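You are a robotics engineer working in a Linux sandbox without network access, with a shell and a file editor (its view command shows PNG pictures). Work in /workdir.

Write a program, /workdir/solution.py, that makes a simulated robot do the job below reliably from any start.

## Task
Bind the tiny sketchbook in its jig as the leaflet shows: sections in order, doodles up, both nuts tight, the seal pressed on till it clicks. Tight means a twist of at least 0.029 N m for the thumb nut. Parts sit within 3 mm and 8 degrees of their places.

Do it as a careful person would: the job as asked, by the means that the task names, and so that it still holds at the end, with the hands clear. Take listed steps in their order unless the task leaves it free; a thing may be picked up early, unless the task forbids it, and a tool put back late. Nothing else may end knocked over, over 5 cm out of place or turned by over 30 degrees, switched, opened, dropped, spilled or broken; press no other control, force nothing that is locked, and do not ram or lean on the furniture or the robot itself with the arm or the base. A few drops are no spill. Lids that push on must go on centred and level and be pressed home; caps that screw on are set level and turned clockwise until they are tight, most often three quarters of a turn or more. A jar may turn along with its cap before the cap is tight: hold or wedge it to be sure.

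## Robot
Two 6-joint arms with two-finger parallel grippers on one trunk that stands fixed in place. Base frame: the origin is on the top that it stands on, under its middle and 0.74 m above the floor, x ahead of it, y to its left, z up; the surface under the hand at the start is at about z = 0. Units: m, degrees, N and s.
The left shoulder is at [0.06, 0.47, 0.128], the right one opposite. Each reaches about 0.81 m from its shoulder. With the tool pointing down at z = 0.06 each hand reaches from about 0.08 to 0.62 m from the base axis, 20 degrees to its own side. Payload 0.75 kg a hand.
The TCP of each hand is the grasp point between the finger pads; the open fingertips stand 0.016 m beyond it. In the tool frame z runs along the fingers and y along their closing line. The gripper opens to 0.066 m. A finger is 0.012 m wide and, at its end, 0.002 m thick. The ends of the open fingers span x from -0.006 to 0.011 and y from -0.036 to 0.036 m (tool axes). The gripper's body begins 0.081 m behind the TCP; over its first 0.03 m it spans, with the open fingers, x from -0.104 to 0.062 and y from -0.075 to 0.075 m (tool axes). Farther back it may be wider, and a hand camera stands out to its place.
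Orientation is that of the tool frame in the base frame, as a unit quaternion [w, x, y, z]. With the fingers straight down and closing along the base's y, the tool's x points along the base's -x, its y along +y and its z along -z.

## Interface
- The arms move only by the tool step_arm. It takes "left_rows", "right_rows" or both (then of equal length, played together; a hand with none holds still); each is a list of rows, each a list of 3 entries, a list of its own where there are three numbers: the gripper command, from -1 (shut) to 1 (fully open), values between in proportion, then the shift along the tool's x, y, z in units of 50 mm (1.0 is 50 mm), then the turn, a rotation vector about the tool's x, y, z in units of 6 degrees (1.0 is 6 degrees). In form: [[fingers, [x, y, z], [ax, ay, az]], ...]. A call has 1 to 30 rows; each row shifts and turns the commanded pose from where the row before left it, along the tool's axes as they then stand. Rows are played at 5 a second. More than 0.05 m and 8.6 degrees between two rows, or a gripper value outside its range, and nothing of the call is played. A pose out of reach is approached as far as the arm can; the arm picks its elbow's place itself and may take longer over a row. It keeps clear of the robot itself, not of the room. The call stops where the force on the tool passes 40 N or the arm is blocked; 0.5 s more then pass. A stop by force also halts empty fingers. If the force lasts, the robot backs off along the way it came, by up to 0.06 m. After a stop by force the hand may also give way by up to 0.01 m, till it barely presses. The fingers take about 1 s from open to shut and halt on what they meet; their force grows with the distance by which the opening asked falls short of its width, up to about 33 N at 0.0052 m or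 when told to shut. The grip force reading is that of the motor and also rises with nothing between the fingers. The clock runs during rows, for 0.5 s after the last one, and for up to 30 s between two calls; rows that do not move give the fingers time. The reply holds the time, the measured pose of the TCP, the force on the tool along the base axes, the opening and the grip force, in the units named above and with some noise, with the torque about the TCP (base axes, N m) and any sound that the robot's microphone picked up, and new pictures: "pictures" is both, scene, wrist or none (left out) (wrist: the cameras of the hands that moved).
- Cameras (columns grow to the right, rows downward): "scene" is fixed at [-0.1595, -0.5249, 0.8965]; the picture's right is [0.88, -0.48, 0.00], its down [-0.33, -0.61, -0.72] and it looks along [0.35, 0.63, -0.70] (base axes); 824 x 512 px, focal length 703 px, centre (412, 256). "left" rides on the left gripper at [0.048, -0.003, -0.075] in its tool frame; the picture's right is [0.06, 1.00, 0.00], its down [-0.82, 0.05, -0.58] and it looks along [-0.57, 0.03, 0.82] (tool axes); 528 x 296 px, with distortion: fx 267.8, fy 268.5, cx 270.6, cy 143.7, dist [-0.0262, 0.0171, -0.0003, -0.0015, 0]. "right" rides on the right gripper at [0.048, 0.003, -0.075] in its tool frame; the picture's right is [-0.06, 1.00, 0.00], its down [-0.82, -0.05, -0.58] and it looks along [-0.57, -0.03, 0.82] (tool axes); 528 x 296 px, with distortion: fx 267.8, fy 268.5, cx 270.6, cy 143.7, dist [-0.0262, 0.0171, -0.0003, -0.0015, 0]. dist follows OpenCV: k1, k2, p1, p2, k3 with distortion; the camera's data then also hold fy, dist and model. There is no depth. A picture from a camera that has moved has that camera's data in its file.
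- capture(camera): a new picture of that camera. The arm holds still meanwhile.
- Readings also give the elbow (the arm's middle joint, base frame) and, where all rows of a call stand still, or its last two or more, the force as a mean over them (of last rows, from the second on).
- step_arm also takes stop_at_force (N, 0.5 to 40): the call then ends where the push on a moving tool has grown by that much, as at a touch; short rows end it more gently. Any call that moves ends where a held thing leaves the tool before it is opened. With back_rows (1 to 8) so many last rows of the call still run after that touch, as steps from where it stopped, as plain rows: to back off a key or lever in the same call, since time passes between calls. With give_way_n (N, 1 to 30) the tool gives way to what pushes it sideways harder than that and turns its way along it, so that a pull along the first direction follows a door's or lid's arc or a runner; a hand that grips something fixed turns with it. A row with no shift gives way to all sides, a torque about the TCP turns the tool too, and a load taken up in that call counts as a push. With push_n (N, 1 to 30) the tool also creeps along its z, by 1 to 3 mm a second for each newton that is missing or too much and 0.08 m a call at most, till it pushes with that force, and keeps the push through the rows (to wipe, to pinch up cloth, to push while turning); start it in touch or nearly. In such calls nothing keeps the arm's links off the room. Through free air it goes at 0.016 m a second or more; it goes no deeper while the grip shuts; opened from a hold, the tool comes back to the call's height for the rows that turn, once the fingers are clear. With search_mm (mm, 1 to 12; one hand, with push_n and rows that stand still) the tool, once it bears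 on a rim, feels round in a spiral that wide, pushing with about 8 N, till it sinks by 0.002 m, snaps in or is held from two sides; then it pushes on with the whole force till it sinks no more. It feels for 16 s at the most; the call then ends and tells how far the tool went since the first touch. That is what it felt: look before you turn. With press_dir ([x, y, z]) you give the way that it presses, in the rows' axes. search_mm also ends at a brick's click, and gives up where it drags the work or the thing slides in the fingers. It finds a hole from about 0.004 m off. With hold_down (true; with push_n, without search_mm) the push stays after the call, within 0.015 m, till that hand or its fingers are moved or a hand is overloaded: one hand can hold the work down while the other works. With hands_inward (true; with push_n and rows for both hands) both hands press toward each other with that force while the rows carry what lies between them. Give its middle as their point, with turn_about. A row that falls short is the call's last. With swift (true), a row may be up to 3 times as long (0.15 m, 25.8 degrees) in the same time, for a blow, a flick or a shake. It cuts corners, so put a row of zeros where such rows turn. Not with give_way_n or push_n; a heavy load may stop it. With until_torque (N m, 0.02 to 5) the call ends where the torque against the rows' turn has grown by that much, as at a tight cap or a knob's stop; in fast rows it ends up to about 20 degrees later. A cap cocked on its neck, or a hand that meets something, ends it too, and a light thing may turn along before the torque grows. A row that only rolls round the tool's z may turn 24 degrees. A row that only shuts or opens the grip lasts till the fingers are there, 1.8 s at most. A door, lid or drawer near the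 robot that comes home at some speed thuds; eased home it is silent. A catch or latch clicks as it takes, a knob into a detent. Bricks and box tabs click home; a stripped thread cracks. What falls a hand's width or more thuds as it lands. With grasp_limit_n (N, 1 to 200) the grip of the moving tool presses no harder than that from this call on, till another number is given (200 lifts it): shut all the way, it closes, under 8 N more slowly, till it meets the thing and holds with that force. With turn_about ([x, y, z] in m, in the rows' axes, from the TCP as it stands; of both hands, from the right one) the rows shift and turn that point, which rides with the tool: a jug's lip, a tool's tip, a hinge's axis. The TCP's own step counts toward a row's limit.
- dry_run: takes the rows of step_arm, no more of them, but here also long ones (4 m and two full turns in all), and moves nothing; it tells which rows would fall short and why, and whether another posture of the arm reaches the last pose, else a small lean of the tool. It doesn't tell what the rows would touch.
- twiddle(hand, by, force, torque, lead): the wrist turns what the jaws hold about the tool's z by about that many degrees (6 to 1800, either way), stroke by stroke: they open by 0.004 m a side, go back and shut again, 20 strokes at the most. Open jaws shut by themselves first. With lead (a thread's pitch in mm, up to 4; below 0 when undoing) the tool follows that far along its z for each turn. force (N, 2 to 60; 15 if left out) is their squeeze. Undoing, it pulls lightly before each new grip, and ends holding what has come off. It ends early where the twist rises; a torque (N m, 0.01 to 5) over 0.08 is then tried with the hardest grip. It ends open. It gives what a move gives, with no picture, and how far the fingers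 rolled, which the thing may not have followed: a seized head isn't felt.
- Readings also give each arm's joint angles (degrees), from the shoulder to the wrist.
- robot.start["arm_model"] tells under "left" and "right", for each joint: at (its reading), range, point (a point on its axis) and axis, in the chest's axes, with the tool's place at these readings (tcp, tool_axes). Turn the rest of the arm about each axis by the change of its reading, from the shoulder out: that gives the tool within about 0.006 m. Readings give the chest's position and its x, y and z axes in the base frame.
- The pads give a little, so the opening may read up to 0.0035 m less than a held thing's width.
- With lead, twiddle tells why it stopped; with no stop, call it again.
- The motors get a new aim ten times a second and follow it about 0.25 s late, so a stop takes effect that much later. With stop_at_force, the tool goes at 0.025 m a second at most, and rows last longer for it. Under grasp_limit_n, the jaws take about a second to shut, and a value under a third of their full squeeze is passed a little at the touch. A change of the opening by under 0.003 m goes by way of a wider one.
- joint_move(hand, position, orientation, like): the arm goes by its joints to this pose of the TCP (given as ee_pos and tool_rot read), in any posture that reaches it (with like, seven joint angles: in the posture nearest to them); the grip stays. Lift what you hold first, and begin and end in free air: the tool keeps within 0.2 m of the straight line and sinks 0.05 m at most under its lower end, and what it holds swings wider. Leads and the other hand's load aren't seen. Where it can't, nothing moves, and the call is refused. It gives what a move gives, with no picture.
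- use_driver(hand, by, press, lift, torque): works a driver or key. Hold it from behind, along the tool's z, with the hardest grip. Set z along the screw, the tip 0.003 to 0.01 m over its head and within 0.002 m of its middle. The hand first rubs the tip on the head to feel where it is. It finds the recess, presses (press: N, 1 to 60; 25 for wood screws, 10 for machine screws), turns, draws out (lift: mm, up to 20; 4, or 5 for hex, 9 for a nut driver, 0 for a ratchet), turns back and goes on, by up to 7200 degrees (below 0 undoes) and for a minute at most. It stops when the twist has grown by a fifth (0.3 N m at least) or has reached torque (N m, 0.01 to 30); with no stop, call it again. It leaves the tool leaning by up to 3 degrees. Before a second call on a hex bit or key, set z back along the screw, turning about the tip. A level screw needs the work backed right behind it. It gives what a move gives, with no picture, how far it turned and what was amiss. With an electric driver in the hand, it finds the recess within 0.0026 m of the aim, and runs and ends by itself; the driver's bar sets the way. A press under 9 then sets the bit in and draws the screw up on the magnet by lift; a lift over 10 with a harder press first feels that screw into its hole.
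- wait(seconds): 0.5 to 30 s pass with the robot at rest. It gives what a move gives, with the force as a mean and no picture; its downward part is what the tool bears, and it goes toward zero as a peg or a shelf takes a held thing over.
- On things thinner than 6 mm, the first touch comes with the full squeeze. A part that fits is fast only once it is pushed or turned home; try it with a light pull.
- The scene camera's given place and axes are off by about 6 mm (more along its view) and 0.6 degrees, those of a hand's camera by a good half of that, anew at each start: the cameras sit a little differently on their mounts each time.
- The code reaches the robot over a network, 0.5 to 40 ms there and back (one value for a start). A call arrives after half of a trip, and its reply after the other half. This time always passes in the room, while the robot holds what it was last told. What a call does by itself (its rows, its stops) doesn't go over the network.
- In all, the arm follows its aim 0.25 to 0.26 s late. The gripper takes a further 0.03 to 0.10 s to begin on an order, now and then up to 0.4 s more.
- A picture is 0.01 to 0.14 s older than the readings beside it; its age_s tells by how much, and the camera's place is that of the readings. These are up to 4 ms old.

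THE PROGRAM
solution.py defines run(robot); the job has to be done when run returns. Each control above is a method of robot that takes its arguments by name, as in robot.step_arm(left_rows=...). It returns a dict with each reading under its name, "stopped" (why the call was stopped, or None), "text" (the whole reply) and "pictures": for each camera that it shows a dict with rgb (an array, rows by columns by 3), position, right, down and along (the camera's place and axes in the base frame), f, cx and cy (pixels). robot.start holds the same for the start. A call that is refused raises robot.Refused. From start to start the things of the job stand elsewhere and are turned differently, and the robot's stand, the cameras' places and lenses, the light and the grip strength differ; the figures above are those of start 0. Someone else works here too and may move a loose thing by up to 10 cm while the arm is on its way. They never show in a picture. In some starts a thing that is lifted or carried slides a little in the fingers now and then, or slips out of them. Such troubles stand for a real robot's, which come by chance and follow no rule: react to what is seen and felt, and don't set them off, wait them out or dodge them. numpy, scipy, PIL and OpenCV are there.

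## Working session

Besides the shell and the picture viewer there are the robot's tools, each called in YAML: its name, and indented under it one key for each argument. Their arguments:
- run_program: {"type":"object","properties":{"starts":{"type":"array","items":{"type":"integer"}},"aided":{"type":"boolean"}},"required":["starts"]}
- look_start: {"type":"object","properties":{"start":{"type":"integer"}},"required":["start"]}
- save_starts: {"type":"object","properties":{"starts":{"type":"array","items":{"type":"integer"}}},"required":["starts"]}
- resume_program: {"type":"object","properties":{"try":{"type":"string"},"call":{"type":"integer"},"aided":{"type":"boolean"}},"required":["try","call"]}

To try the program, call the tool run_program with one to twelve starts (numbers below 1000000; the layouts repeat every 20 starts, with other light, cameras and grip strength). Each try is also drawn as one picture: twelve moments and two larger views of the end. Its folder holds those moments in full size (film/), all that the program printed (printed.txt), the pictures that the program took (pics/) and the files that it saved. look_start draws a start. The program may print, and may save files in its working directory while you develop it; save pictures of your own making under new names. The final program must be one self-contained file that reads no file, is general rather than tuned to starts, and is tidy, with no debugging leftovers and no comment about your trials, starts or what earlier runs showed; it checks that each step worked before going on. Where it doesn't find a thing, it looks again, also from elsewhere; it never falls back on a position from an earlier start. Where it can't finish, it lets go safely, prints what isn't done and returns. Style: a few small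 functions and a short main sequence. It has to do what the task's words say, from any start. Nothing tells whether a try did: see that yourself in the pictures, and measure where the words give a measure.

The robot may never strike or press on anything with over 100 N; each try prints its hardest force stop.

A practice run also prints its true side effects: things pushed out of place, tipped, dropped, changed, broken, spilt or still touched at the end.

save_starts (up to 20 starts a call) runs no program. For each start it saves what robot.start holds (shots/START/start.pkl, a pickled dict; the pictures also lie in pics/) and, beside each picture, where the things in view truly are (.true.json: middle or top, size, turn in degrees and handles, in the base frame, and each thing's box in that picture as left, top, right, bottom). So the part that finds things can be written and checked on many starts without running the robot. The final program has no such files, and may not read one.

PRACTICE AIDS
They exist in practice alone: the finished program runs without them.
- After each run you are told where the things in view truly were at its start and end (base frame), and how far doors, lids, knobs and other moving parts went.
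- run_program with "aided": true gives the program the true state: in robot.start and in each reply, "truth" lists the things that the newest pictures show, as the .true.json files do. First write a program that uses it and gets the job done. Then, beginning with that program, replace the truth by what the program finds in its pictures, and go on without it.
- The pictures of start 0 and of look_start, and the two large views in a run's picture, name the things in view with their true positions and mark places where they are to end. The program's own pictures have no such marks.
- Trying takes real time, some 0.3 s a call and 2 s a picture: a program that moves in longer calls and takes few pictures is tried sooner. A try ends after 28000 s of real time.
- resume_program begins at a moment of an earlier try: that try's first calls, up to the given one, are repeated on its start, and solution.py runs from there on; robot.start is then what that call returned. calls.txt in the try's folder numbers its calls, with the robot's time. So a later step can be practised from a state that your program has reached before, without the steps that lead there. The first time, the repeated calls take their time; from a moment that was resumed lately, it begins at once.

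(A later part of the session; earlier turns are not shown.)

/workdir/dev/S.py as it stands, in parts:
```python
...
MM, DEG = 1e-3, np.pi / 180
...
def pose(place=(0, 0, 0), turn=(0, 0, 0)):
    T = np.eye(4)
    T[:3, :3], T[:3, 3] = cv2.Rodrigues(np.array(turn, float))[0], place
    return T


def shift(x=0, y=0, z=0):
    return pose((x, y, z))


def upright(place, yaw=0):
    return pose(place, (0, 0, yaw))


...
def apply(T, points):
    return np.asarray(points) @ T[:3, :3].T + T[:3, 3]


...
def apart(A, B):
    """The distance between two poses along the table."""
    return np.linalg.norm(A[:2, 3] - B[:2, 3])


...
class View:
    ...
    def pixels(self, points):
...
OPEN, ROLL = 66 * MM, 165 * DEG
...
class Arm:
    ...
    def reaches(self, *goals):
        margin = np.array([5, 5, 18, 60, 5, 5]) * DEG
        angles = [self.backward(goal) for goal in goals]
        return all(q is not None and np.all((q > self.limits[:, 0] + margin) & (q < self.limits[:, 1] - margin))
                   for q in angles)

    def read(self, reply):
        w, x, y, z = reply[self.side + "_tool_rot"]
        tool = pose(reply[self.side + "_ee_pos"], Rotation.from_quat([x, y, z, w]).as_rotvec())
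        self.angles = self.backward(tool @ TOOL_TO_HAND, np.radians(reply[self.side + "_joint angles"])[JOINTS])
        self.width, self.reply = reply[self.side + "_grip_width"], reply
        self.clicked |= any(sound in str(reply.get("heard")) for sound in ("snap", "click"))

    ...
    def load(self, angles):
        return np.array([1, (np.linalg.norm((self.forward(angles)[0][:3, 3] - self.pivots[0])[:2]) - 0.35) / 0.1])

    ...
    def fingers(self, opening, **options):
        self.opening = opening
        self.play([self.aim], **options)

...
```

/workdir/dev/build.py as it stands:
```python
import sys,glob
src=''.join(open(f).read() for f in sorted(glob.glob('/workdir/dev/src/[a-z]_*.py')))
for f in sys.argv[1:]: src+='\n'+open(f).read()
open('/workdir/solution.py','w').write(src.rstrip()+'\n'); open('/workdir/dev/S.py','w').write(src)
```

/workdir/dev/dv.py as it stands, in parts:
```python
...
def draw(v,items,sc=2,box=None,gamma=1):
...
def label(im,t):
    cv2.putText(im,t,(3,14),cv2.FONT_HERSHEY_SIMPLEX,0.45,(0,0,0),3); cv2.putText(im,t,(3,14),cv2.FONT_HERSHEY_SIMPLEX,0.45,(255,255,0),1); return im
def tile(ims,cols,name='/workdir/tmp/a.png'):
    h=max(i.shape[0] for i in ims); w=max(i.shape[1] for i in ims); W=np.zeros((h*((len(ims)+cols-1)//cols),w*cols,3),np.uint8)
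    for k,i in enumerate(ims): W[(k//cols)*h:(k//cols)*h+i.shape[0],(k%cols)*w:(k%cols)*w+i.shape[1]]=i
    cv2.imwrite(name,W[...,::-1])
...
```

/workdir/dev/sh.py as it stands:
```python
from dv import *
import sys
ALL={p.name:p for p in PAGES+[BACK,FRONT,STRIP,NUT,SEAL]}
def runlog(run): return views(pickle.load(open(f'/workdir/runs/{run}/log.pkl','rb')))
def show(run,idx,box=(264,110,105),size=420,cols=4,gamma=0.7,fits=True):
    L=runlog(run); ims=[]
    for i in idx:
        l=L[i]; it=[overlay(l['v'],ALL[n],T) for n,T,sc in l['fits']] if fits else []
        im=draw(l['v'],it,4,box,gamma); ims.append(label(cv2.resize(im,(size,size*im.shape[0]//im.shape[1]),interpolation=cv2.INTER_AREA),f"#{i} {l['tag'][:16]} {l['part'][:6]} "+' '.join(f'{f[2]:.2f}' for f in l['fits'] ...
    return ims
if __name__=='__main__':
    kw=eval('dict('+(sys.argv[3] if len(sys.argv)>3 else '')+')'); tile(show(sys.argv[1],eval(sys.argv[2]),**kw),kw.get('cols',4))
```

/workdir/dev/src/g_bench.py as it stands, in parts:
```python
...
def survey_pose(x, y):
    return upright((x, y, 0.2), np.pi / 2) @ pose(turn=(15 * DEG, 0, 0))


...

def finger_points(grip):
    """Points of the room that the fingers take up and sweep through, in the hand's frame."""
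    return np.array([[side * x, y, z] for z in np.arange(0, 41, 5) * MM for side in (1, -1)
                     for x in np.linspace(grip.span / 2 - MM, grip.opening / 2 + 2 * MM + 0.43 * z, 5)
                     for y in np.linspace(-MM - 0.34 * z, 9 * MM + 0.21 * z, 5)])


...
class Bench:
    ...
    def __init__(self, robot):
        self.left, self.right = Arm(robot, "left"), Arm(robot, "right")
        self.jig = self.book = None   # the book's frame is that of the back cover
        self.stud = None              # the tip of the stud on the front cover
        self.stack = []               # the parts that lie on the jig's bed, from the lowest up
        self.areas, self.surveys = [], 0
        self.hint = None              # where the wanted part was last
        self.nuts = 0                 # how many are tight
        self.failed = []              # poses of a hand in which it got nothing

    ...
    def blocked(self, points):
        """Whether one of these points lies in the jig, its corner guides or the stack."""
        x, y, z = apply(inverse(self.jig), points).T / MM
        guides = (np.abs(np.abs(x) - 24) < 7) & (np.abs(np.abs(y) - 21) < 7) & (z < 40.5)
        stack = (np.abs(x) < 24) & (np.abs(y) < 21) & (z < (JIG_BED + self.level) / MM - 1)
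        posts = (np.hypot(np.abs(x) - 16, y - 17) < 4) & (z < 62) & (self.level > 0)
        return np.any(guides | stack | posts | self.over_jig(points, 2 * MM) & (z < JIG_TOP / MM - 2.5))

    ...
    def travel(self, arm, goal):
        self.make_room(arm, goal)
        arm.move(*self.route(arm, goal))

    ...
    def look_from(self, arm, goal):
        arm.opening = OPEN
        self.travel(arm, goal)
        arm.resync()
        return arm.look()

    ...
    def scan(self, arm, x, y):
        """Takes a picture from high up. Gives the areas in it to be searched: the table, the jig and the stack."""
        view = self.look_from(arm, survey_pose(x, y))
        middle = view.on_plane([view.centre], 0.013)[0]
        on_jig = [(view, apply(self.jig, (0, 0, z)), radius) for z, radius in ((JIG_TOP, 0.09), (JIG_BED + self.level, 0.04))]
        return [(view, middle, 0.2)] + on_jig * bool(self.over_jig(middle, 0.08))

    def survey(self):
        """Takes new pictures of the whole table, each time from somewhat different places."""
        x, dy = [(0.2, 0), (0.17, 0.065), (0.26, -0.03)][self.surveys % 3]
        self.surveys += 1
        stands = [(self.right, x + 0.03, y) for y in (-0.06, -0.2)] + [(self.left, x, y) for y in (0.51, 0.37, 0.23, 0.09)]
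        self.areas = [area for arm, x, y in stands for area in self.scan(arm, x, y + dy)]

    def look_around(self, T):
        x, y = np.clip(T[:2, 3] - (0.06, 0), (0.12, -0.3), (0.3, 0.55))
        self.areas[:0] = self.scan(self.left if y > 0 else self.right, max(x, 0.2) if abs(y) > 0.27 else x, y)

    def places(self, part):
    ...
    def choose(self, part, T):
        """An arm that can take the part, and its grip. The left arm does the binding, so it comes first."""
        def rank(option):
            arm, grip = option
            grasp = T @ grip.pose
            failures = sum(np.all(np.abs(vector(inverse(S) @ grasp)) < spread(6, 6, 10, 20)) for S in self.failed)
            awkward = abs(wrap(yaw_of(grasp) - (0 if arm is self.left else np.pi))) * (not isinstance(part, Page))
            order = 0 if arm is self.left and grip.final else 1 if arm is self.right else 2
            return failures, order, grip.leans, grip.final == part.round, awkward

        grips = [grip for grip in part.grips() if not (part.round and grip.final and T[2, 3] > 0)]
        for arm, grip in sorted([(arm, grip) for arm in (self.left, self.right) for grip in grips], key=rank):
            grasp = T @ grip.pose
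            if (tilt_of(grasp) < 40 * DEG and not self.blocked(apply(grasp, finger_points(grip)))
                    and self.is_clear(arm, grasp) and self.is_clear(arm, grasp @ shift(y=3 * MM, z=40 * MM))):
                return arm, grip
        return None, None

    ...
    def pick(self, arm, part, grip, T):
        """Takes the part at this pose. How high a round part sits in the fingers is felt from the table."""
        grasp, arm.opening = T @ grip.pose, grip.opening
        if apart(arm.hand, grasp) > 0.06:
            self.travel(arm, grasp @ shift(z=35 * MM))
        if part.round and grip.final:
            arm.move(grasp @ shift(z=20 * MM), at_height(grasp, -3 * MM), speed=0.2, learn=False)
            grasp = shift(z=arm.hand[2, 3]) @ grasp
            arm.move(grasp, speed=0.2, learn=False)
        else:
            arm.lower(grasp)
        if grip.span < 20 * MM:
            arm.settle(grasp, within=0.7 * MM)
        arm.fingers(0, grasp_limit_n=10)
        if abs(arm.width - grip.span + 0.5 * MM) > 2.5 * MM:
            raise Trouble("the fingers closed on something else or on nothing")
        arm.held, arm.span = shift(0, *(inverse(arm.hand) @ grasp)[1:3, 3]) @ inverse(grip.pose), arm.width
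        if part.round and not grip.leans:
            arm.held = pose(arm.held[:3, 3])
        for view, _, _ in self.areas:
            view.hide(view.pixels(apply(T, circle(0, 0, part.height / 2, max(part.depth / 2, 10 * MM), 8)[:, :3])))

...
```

```bash
cd /workdir; grep -vE "fingers|settle" runs/027_start66/log.txt | cut -c1-135 | head -90
```

```text
  c3 move l to [139.3  50.7  33. ] [ 0.  0. 45.] err [0.5 0.3 0.5] [-0.2  0.1 -0.1] F [ 0.5 -1.4 -0.3] w 66.0
#0 look left sight/locate/fetch front cover t=571
  c6 move l to [120.  50. 200.] [11.8 11.8 89.4] err [ 0.1  0.5 -0.4] [-0.1 -0.  -0.3] F [ 0.8 -2.7 -0.4] w 66.0
#1 look left scan/look_around/places/locate front cover t=576
  c9 move l to [280.  345.7 110. ] [ 0.   0.  89.7] err [-0.8  0.3  1.5] [-0.3  0.2 -0.1] F [-2.6  1.2 -1.2] w 66.0
  c10 move r to [78.6 64.8 32.9] [  0.    0.  128.6] err [0.9 0.3 0.5] [-0.  -0.  -0.2] F [ -0.9 -11.8  -2.5] w 66.0
#2 look right sight/locate/fetch front cover t=586
  spot front cover [68.6 56.9 -0.1] [ 0.   0.  38.9] score 0.53
  c13 move r to [ 280.  -234.7  110. ] [  0.    0.  128.4] err [ 0.1 -0.7 -0.3] [ 0.  -0.   0.2] F [-0.2  1.3 -1.5] w 66.0
  c14 move r to [80.3 66.3 32.9] [  0.    0.  128.9] err [ 0.5  0.7 -0.1] [ 0.1  0.1 -0. ] F [-1.  -1.3 -0.1] w 58.3
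  c15 move r to [80.3 66.3 -2.1] [  0.    0.  128.9] err [ 1.8 -0.4  3.6] [-0.2 -0.3 -0.3] F [ 0.4 -3.7  0.7] w 58.6
  c16 move r to [80.3 66.3 -5.7] [  0.    0.  128.9] err [ 2.  -0.4  7.3] [-0.3 -0.4 -0.4] F [0.  7.4 9.2] w 58.8
  held [-0.  16.1 -1.8] [  0.   0. -90.]
  c18 move r to [80.3 66.3 17.9] [  0.    0.  128.9] err [-0.7  1.4 -4. ] [ 0.3  0.1 -0.1] F [ 0.3 -1.3 -4.2] w 43.4
  c19 move r to [156.1  50.   26.8] [ 0.  0. 90.] err [-0.2  0.2  0.6] [-0.2 -0.1 -0. ] F [ -4.3 -14.1  -2.5] w 43.4
  c20 move r to [156.1  50.    1.8] [ 0.  0. 90.] err [0.3 0.5 0.4] [ 0.1 -0.1  0.1] F [-1.3 -3.8 -0.1] w 43.4
  c23 move r to [155.8  50.6  27.3] [ 0.1 -0.1 90.1] err [-0.2 -0.1 -4.8] [0.1 0.2 0. ] F [ 1.7  8.4 -0.8] w 55.4
  c24 move r to [ 280.  -241.7  110. ] [ 0.   0.  90.2] err [-0.4 -1.4 -1.6] [0.1 0.1 0.1] F [2.1 2.5 0.2] w 55.4
  c25 move l to [139.5  51.3  33. ] [0.  0.  0.1] err [ 0.5 -0.3  0.7] [-0.2  0.1 -0. ] F [ 0.1 -2.5  0.6] w 66.0
#3 look left sight/locate/fetch front cover t=620
  spot front cover [142.7  51.5  -1.5] [0.  0.  0.3] score 0.80
  c28 move l to [142.7  49.5  -3.5] [0.  0.  0.3] err [ 0.6 -1.4  2.5] [-0.1  0.1  0.5] F [ 0.6 -5.5  3.7] w 65.8
  c29 move l to [142.7  49.5  -6. ] [0.  0.  0.3] err [ 0.9 -1.6  4.9] [-0.4 -0.   0.5] F [-2.2  9.2  2.8] w 66.0
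  held [ 0.   4.4 -0.3] [0. 0. 0.]
  c31 move l to [142.7  49.5  16.5] [0.  0.  0.3] err [ 0.7 -0.1 -0.5] [0.  0.2 0.2] F [-0.2  4.2 -1.5] w 49.0
  c32 move l to [307.  146.9  72.2] [0.  0.  0.5] err [ 1.3 -0.  -0.3] [-0.   0.1  0.1] F [ 6.  -7.3 -0.1] w 49.0
#4 look left measure/enter/thread front cover t=632
  fit front cover [308.4 150.5  71.4] [0.7 0.4 0.2] score 0.71
  in hand [ 0.2  3.7 -0.4] [ 0.7  0.3 -0.4]
  c34 move l to [307.1 147.3  64.9] [-1.  -0.5  0.9] err [-0.3 -0.9 -0.5] [0.2 0.3 0.1] F [ 4.8 -5.8  0.1] w 49.0
  c49 move l to [306.  148.5  56.3] [-0.1  0.3  1. ] err [ 0.5 -0.5  1.4] [-0.2 -0.2 -0. ] F [ 3.6 -3.8  0.7] w 49.0
  DIP front cover [-0.3  0.4 -4.6] [0.4 0.4 0.1] held [ 0.2  3.7 -0.4] [ 0.7  0.3 -0.4]
#5 look left measure/thread/install front cover t=650
  fit front cover [306.7 152.   57.3] [-0.7  0.8  0.7] score 0.58
  in hand [ 0.2  4.  -0.4] [-0.3  0.6 -0.3]
  c51 move l to [306.8 147.3  50.2] [ 0.3 -0.6  0.8] err [-0.4  0.7 -1.3] [0.1 0.2 0.4] F [ 0.9 -0.6  0.9] w 49.0
  c54 move l to [306.6 147.3  61.7] [ 0.2 -0.3  1.1] err [-1.   0.1 -1.4] [-0.1  0.1  0.2] F [ 2.3 -3.  -1. ] w 61.0
  c55 move l to [306.9 157.3  71.9] [0.  0.  0.5] err [-0.3  0.2 -2.2] [-0. -0.  0.] F [ 4.9 -5.  -0.7] w 66.0
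#6 look left inspect/thread/install front cover t=658
  fit front cover [306.8 150.5  48.4] [0.5 0.2 0.9] score 0.70
  book [306.7 151.4  35.9] [0.  0.  0.2]
STATE front 657.9
  c58 move l to [280.  269.7 110. ] [0.  0.  0.5] err [ 0.2  1.4 -1.1] [-0.1  0.1 -0.2] F [ 2.4 -1.3 -0.8] w 66.0
  c59 move r to [281.1 -20.3  42.2] [  4.1  36.2 163.5] err [1.2 0.4 4.1] [-0.4  0.1 -0.1] F [-10.4 -22.8  -1.6] w 66.0
#7 look right sight/locate/go spine strip t=668
  spot spine strip [284.1 -28.6   9.4] [-0.   0.  14.4] score 0.24
  c62 move r to [ 280. -112.  110.] [  0.    0.  167.1] err [ 0.4 -0.3 -2.6] [ 0.4 -0.2 -0. ] F [ 1.7  3.3 -0.4] w 66.0
  c63 move l to [322.8 178.   84.7] [-24.5   6.2 -28.6] err [ 1.4 -0.5  0.6] [ 0.2 -0.2 -0.1] F [ 5.4 -4.1 -0.1] w 66.0
#8 look left sight/locate/go spine strip t=677
  spot spine strip [344.8 150.2  54.3] [  0.1  -0.1 102.6] score 0.34
  c66 move l to [280.  384.6 110. ] [  0.    0.  -29.2] err [-1.7 -0.2  0.9] [-0.1 -0.2  0.1] F [-3.5  1.6 -1.7] w 66.0
  c67 move r to [328.2  94.6  54. ] [  -1.5   38.  -171.2] err [ 0.2 -0.8  1.7] [-0.4  0.2  0.1] F [-1.6 -1.   0.3] w 66.0
#9 look right sight/locate/go spine strip t=684
  spot spine strip [336.1 130.1  22.8] [ 0.2 -0.   6. ] score 0.24
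  c70 move r to [200.   5. 200.] [11.8 11.8 89.4] err [-0.  -2.4 -5.6] [-0.1  0.6 -0.5] F [ 1.9  5.9 -1.1] w 66.0
#10 look right scan/survey/places/locate spine strip t=691
  c73 move r to [ 200. -135.  200.] [11.8 11.8 89.4] err [0.2 0.4 0.2] [ 0.   0.1 -0. ] F [-1.1 -0.4 -2.6] w 66.0
#11 look right scan/survey/places/locate spine strip t=695
  c76 move l to [170. 575. 200.] [11.8 11.8 89.4] err [-0.9  0.7  0.6] [-0.3 -0.1  0.3] F [-1.4 -1.  -0.1] w 66.0
#12 look left scan/survey/places/locate spine strip t=702
  c79 move l to [170. 435. 200.] [11.8 11.8 89.4] err [-0.   0.2  0.4] [ 0.1 -0.   0.2] F [-0.9  0.2  1.4] w 66.0
#13 look left scan/survey/places/locate spine strip t=706
  c82 move l to [170. 295. 200.] [11.8 11.8 89.4] err [-1.6 -1.8 -2.6] [ 0.1 -0.1  0.1] F [ 1.5 -0.6 -2.7] w 66.0
#14 look left scan/survey/places/locate spine strip t=710
  c85 move l to [170. 155. 200.] [11.8 11.8 89.4] err [ 0.2 -2.  -0.1] [-0.1 -0.   0. ] F [ 1.8 -0.7 -0.5] w 66.0
#15 look left scan/survey/places/locate spine strip t=714
  c88 move r to [ 389.4 -172.9   44.7] [   1.6  -38.  -171.4] err [ 0.5 -0.2 -0.4] [-0.3 -0.3 -0.1] F [ 1.6 -0.1 -0.6] w 66.0
#16 look right sight/locate/go spine strip t=722
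  spot spine strip [ 391.3 -187.9   13.8] [ 0.  -0.   4.9] score 0.91
  c91 move r to [ 391.  -184.3   12.4] [   1.7  -37.9 -171. ] err [1.7 0.3 0.6] [ 0.1 -0.1 -0.1] F [-7.8 -8.2 -0.6] w 59.5
  held [ 0.   3.5 -1.1] [  -0.   -39.  -175.7]
  c93 move r to [ 391.  -184.3   32.4] [   1.7  -37.9 -171. ] err [ 1.  -2.2 -2.5] [ 0.2 -0.4  0. ] F [ 9.5 11.  -1.6] w 45.8
  c94 move l to [280.  337.6 110. ] [ 0.  0. 90.] err [-0.1  0.3  0.7] [ 0.1 -0.  -0. ] F [-2.5  1.5 -1.5] w 66.0
  c96 move r to [62.6 47.6 24.5] [ 12.2  29.3 132.4] err [-0.2 -0.5  1.1] [-0.1 -0.   0. ] F [ -2.7 -21.2  -2.7] w 45.8
  c97 move r to [62.6 47.6 -0.5] [ 12.2  29.3 132.4] err [-0.4  0.8  3.7] [-0.1 -0.1  0.3] F [ -3.6 -25.5  -0.3] w 45.8
  c100 move r to [63.8 48.6 32. ] [ 12.2  29.1 132.7] err [-1.2 -2.  -4. ] [ 0.3  0.3 -0.4] F [ 4.  24.3  0.1] w 57.8
PLACED NEAR MAST spine strip
  c101 move r to [ 280. -243.  110.] [  0.   0. 135.] err [-0.4 -1.9 -0.4] [0.2 0.1 0.2] F [6.3 6.3 1.3] w 57.8
  c102 move l to [140.   50.   33.5] [0. 0. 0.] err [-0.7  0.4 -0.6] [ 0.2 -0.   0.1] F [ 0.9 -2.1 -1.4] w 66.0
#17 look left sight/locate/fetch spine strip t=756
  c105 move l to [120.  50. 200.] [11.8 11.8 89.4] err [ 0.2  1.4 -1.2] [ 0.2 -0.2 -0.2] F [-1.7  3.  -3.8] w 66.0
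#18 look left scan/look_around/places/locate spine strip t=763
  c108 move l to [327.5 122.8  56.4] [ 0.  -0.1 31.4] err [-1.3 -0.5  1.3] [-0.1  0.1  0.2] F [ 1.7 -3.   0.3] w 66.0
#19 look left sight/locate/fetch spine strip t=776
  spot spine strip [279.7 110.6  23.8] [-0.   0.  88.6] score 0.43
  c111 move l to [280.  386.7 110. ] [ 0.   0.  31.6] err [-0.2 -0.2 -0.1] [-0.3  0.  -0.2] F [-1.9 -0.3 -0.3] w 66.0
  c112 move r to [279.3  96.7  56.3] [ -0.5 -38.6 174.4] err [ 2.4 -0.9  2.7] [-0.1  0.   0.2] F [ -7.1 -13.1  -2.4] w 65.8
#20 look right sight/locate/fetch spine strip t=785
  spot spine strip [270.2 139.6  23.5] [ 0.1  0.3 39.5] score 0.32
  c115 move r to [ 280.  -340.2  110. ] [  0.    0.  178.6] err [1.6 0.6 0.4] [-0.1  0.1  0.1] F [-0.1  0.  -1.1] w 65.8
```

```bash
cd /workdir/dev; cat > /workdir/tmp/v1.py <<'E'
import sys; sys.path.insert(0,'/workdir/dev')
from sh import *
L=runlog('027_start66'); ims=[]
idx=[i for i,l in enumerate(L) if 'scan' in l['tag'] and l['hand'][1,3]<0.2 and l['hand'][1,3]>-0.1]
for i in idx[:6]:
    v=L[i]['v']; g=np.array([[x,y,0] for x in (0.04,0.08,0.12,0.16) for y in (-0.04,0,0.04,0.08,0.12)])
    ims.append(label(draw(v,[(v.pixels(g),(0,255,0))],1.5,None,0.8),f"{i} {L[i]['side']} {np.round(L[i]['hand'][:2,3],2)}"))
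tile(ims,2)
E
python /workdir/tmp/v1.py
```

```text
(no output)
```

View /workdir/tmp/a.png

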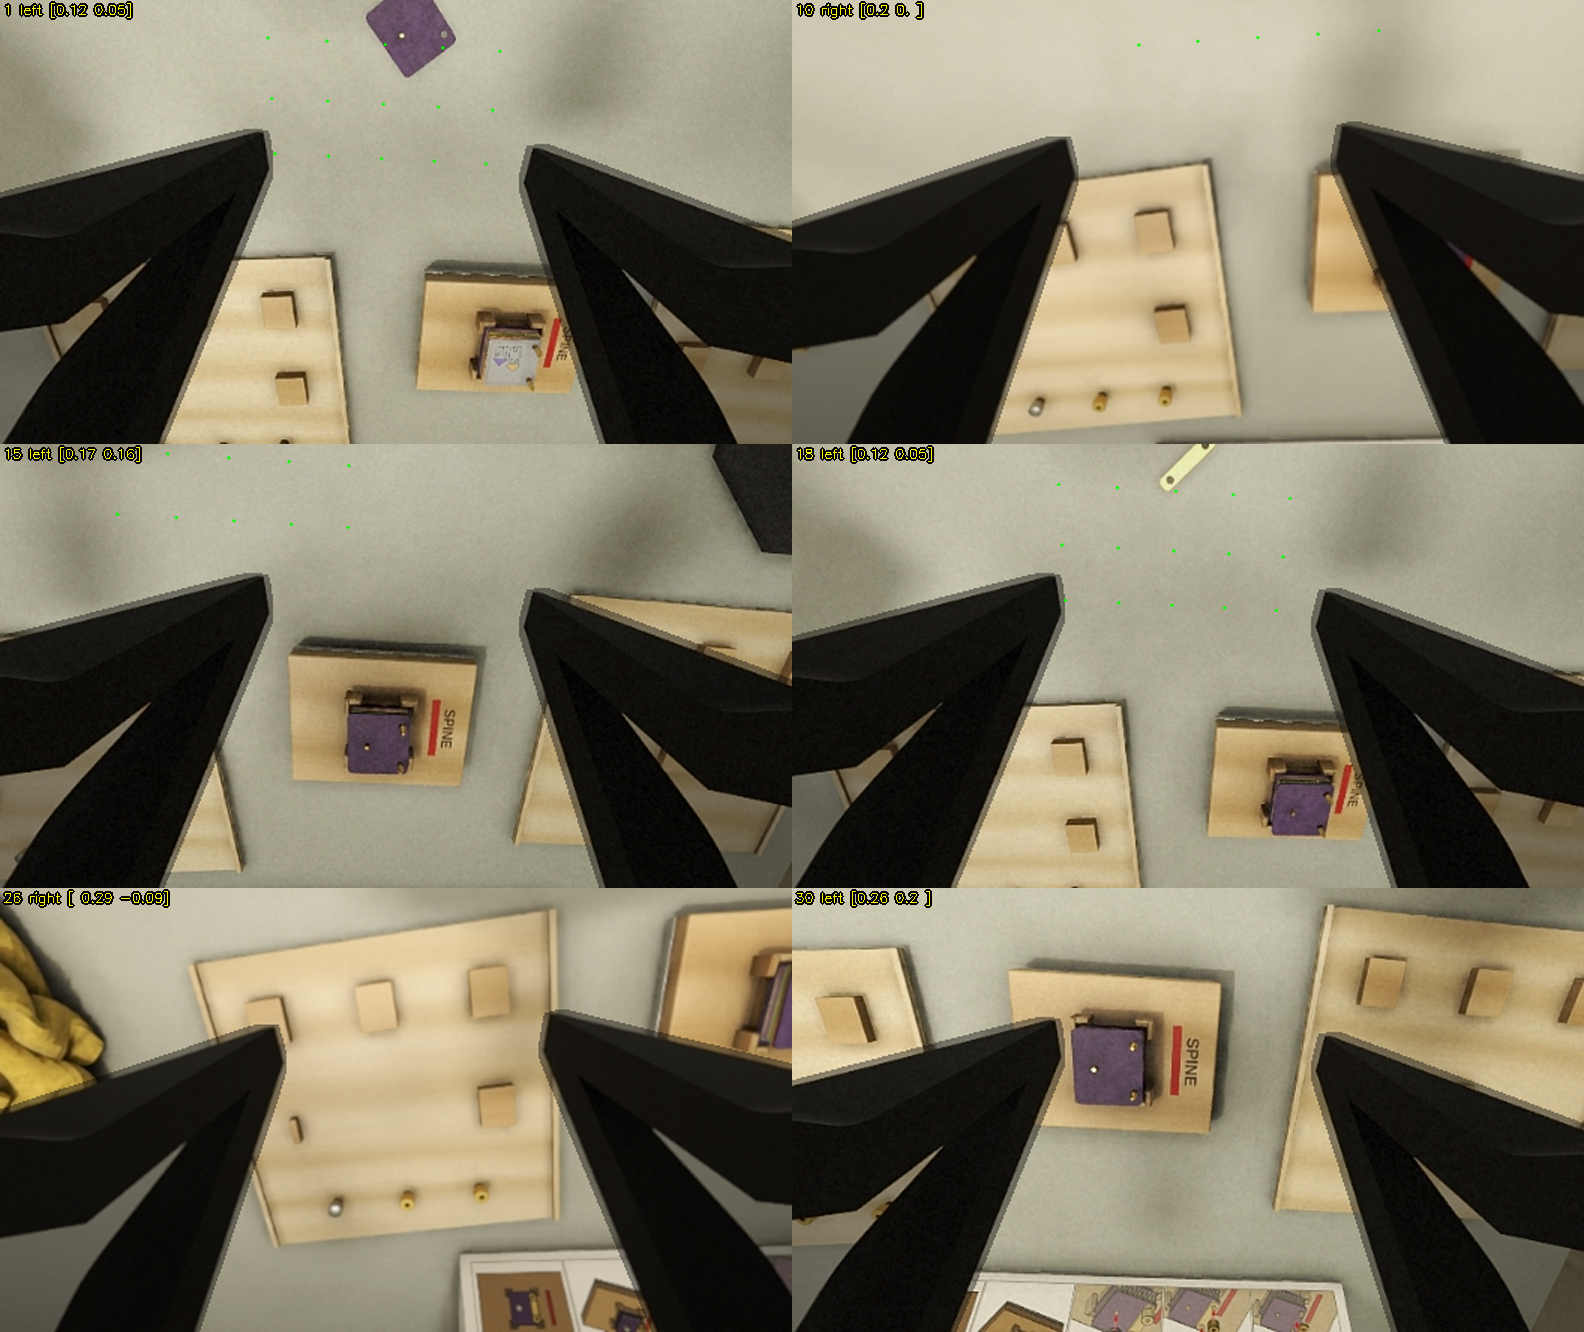

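```bash
cd /workdir/dev; cat > /workdir/tmp/r1.py <<'E'
import sys; sys.path.insert(0,'/workdir/dev')
from sh import *
S=pickle.load(open('/workdir/runs/025_start66/grey.pkl','rb'))
A={}
for k in('left','right'):
    a=Arm.__new__(Arm); a.__dict__.update(S[k]); A[k]=a
for lean in (15,25,32):
  for k,ys in(('left',np.arange(-0.05,0.6,0.05)),('right',np.arange(-0.35,0.11,0.05))):
    print(lean,k,ys[0],ys[-1].round(2),[''.join('.' if A[k].reaches(upright((x,y,0.2),np.pi/2)@pose(turn=(lean*DEG,0,0))) else 'R' for y in ys) for x in (0.12,0.16,0.2,0.25,0.3,0.35,0.4)])
E
python /workdir/tmp/r1.py
```

```text
15 left -0.05 0.55 ['.............', 'R............', 'R............', 'R............', 'RR...........', 'RRR..........', 'RRRR.........']
15 right -0.35 0.1 ['.........R', '........RR', '........RR', '........RR', '.......RRR', '......RRRR', '.....RRRRR']
25 left -0.05 0.55 ['.............', 'R............', 'R............', 'RR...........', 'RRR..........', 'RRRR.........', 'RRRRR........']
25 right -0.35 0.1 ['........RR', '........RR', '........RR', '.......RRR', '......RRRR', '.....RRRRR', '....RRRRRR']
32 left -0.05 0.55 ['R............', 'R............', 'R............', 'RR...........', 'RRR..........', 'RRRRR........', 'RRRRRRRR.....']
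32 right -0.35 0.1 ['........RR', '........RR', '........RR', '.......RRR', '......RRRR', '....RRRRRR', '.RRRRRRRRR']
```

```bash
cd /workdir/dev; python - <<'E'
def sub(f,a,b):
    s=open('src/'+f).read(); assert s.count(a)==1,(f,a,s.count(a)); open('src/'+f,'w').write(s.replace(a,b))
sub('g_bench.py','''    return upright((x, y, 0.2), np.pi / 2) @ pose(turn=(15 * DEG, 0, 0))
''','''    """A pose for looking at the table ahead of a place. Near the trunk, the hand leans rather than coming closer."""
    return upright((max(x, 0.16), y, 0.2), np.pi / 2) @ pose(turn=((15 + 250 * max(0, 0.16 - x)) * DEG, 0, 0))
''')
sub('g_bench.py','''        stands = [(self.right, x + 0.03, y) for y in (-0.06, -0.2)] + [(self.left, x, y) for y in (0.51, 0.37, 0.23, 0.09)]
''','''        stands = [(self.right, x + 0.03, y) for y in (-0.06, -0.2)] + [(self.left, 0.08, 0.06)]
        stands += [(self.left, x, y) for y in (0.09, 0.23, 0.37, 0.51)]
''')
sub('g_bench.py','(0.12, -0.3), (0.3, 0.55))','(0.08, -0.3), (0.3, 0.55))')
sub('g_bench.py','''        self.areas[:0] = self.scan(self.left if y > 0 else self.right, max(x, 0.2) if abs(y) > 0.27 else x, y)
''','''        arm, y = (self.left, max(y, 0.05)) if y > 0 else (self.right, min(y, -0.05))
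        self.areas[:0] = self.scan(arm, max(x, 0.2) if abs(y) > 0.27 else x, y)
''')
sub('g_bench.py','''def finger_points(grip):
    """Points of the room that the fingers take up and sweep through, in the hand's frame."""''','''def finger_points(span, opening):
    """Points of the room that the fingers sweep through between two widths, in the hand's frame."""''')
sub('g_bench.py','np.linspace(grip.span / 2 - MM, grip.opening / 2 + 2 * MM + 0.43 * z, 5)','np.linspace(span / 2 - MM, opening / 2 + 2 * MM + 0.43 * z, 5)')
sub('g_bench.py','finger_points(grip)))','finger_points(grip.span, grip.opening)))')
sub('g_bench.py','''        arm.opening = OPEN
        self.travel(arm, goal)
''','''        """Takes a picture from a pose, or from higher up where the open fingers have no room."""
        while self.jig is not None and self.blocked(apply(shift(z=-4 * MM) @ goal, finger_points(0, OPEN))):
            goal = shift(z=5 * MM) @ goal
        arm.opening = OPEN
        self.travel(arm, goal)
''')
sub('g_bench.py','''        grasp, arm.opening = T @ grip.pose, grip.opening
        if apart(arm.hand, grasp) > 0.06:
            self.travel(arm, grasp @ shift(z=35 * MM))
''','''        grasp = T @ grip.pose
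        arm.fingers(grip.opening)
        if apart(arm.hand, grasp) > 0.06:
            self.travel(arm, grasp @ shift(z=35 * MM))
''')
sub('g_bench.py','''        self.jig = self.book = None   # the book's frame is that of the back cover
''','''        self.jig = self.book = None   # the book's frame is that of the back cover
''')
E
sed -n '/def look_from/,/def find_jig/p' src/g_bench.py; grep -n "^4[0-9][0-9] \|^5[0-9][0-9] " /workdir/runs/027_start66/calls.txt | awk '$2>750 && $2<760' | head; head -2 /workdir/runs/027_start66/calls.txt;  awk '$2>744 && $2<760' /workdir/runs/027_start66/calls.txt
```

```text
    def look_from(self, arm, goal):
        """Takes a picture from a pose, or from higher up where the open fingers have no room."""
        while self.jig is not None and self.blocked(apply(shift(z=-4 * MM) @ goal, finger_points(0, OPEN))):
            goal = shift(z=5 * MM) @ goal
        arm.opening = OPEN
        self.travel(arm, goal)
        arm.resync()
        return arm.look()

    def find_jig(self):
467:467 754.6 s step_arm
468:468 755.3 s joint_move
469:469 756.0 s step_arm
1 0.8 s joint_move
2 1.5 s joint_move
463 744.6 s step_arm
464 750.0 s step_arm
465 750.0 s dry_run
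466 750.0 s dry_run
467 754.6 s step_arm
468 755.3 s joint_move
469 756.0 s step_arm
```

```bash
cd /workdir/dev; wc -l src/*; cat x9.py; cat mk.py
```

```text
   78 src/a_geom.py
   42 src/b_shapes.py
  102 src/c_view.py
  217 src/d_arm.py
   49 src/e_calib.py
  280 src/f_parts.py
  322 src/g_bench.py
  210 src/h_job.py
 1300 total
def go(robot):
    b=restore(robot,STATE)
    for arm in (b.left,b.right): arm.resync()
    b.left.opening=OPEN; b.right.opening=b.right.width
    b.hint=upright((0.14,0.05,0),45*DEG)
    install(b,FRONT,thread)
    home=HANDOVER.copy()
    for part,put,where in ((STRIP,thread,(0.06,0.045,0)),(NUT,screw,(0.07,0.0,0)),(NUT,screw,(0.055,0.065,0)),(SEAL,press,(0.065,0.03,0))):
        grips=part.grips; part.grips=lambda:[g for g in grips() if g.leans]
        try:
            arm,grip,T=b.locate(part); del part.grips
            b.pick(arm,part,grip,T); arm.move(shift(z=20*MM)@T@grip.pose,speed=0.4,learn=False)
            HANDOVER[:]=where; b.relay(arm)
        except Trouble as e: print('prep',part.name,e); part.__dict__.pop('grips',None); HANDOVER[:]=home; b.recover()
        HANDOVER[:]=home; say('PLACED NEAR MAST',part.name)
        b.hint=upright(home)
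        install(b,part,put)
    b.withdraw()
# mk.py RUN STATE script  -> builds a resume program
import sys,base64,subprocess
run,st,x=sys.argv[1:4]
open('/workdir/dev/_st.py','w').write("import base64\nSTATE=pickle.loads(base64.b64decode(%r))\n"%base64.b64encode(open(f'/workdir/runs/{run}/{st}.pkl','rb').read()).decode())
subprocess.run(['python','build.py','dbg.py','_st.py',x],cwd='/workdir/dev')
```

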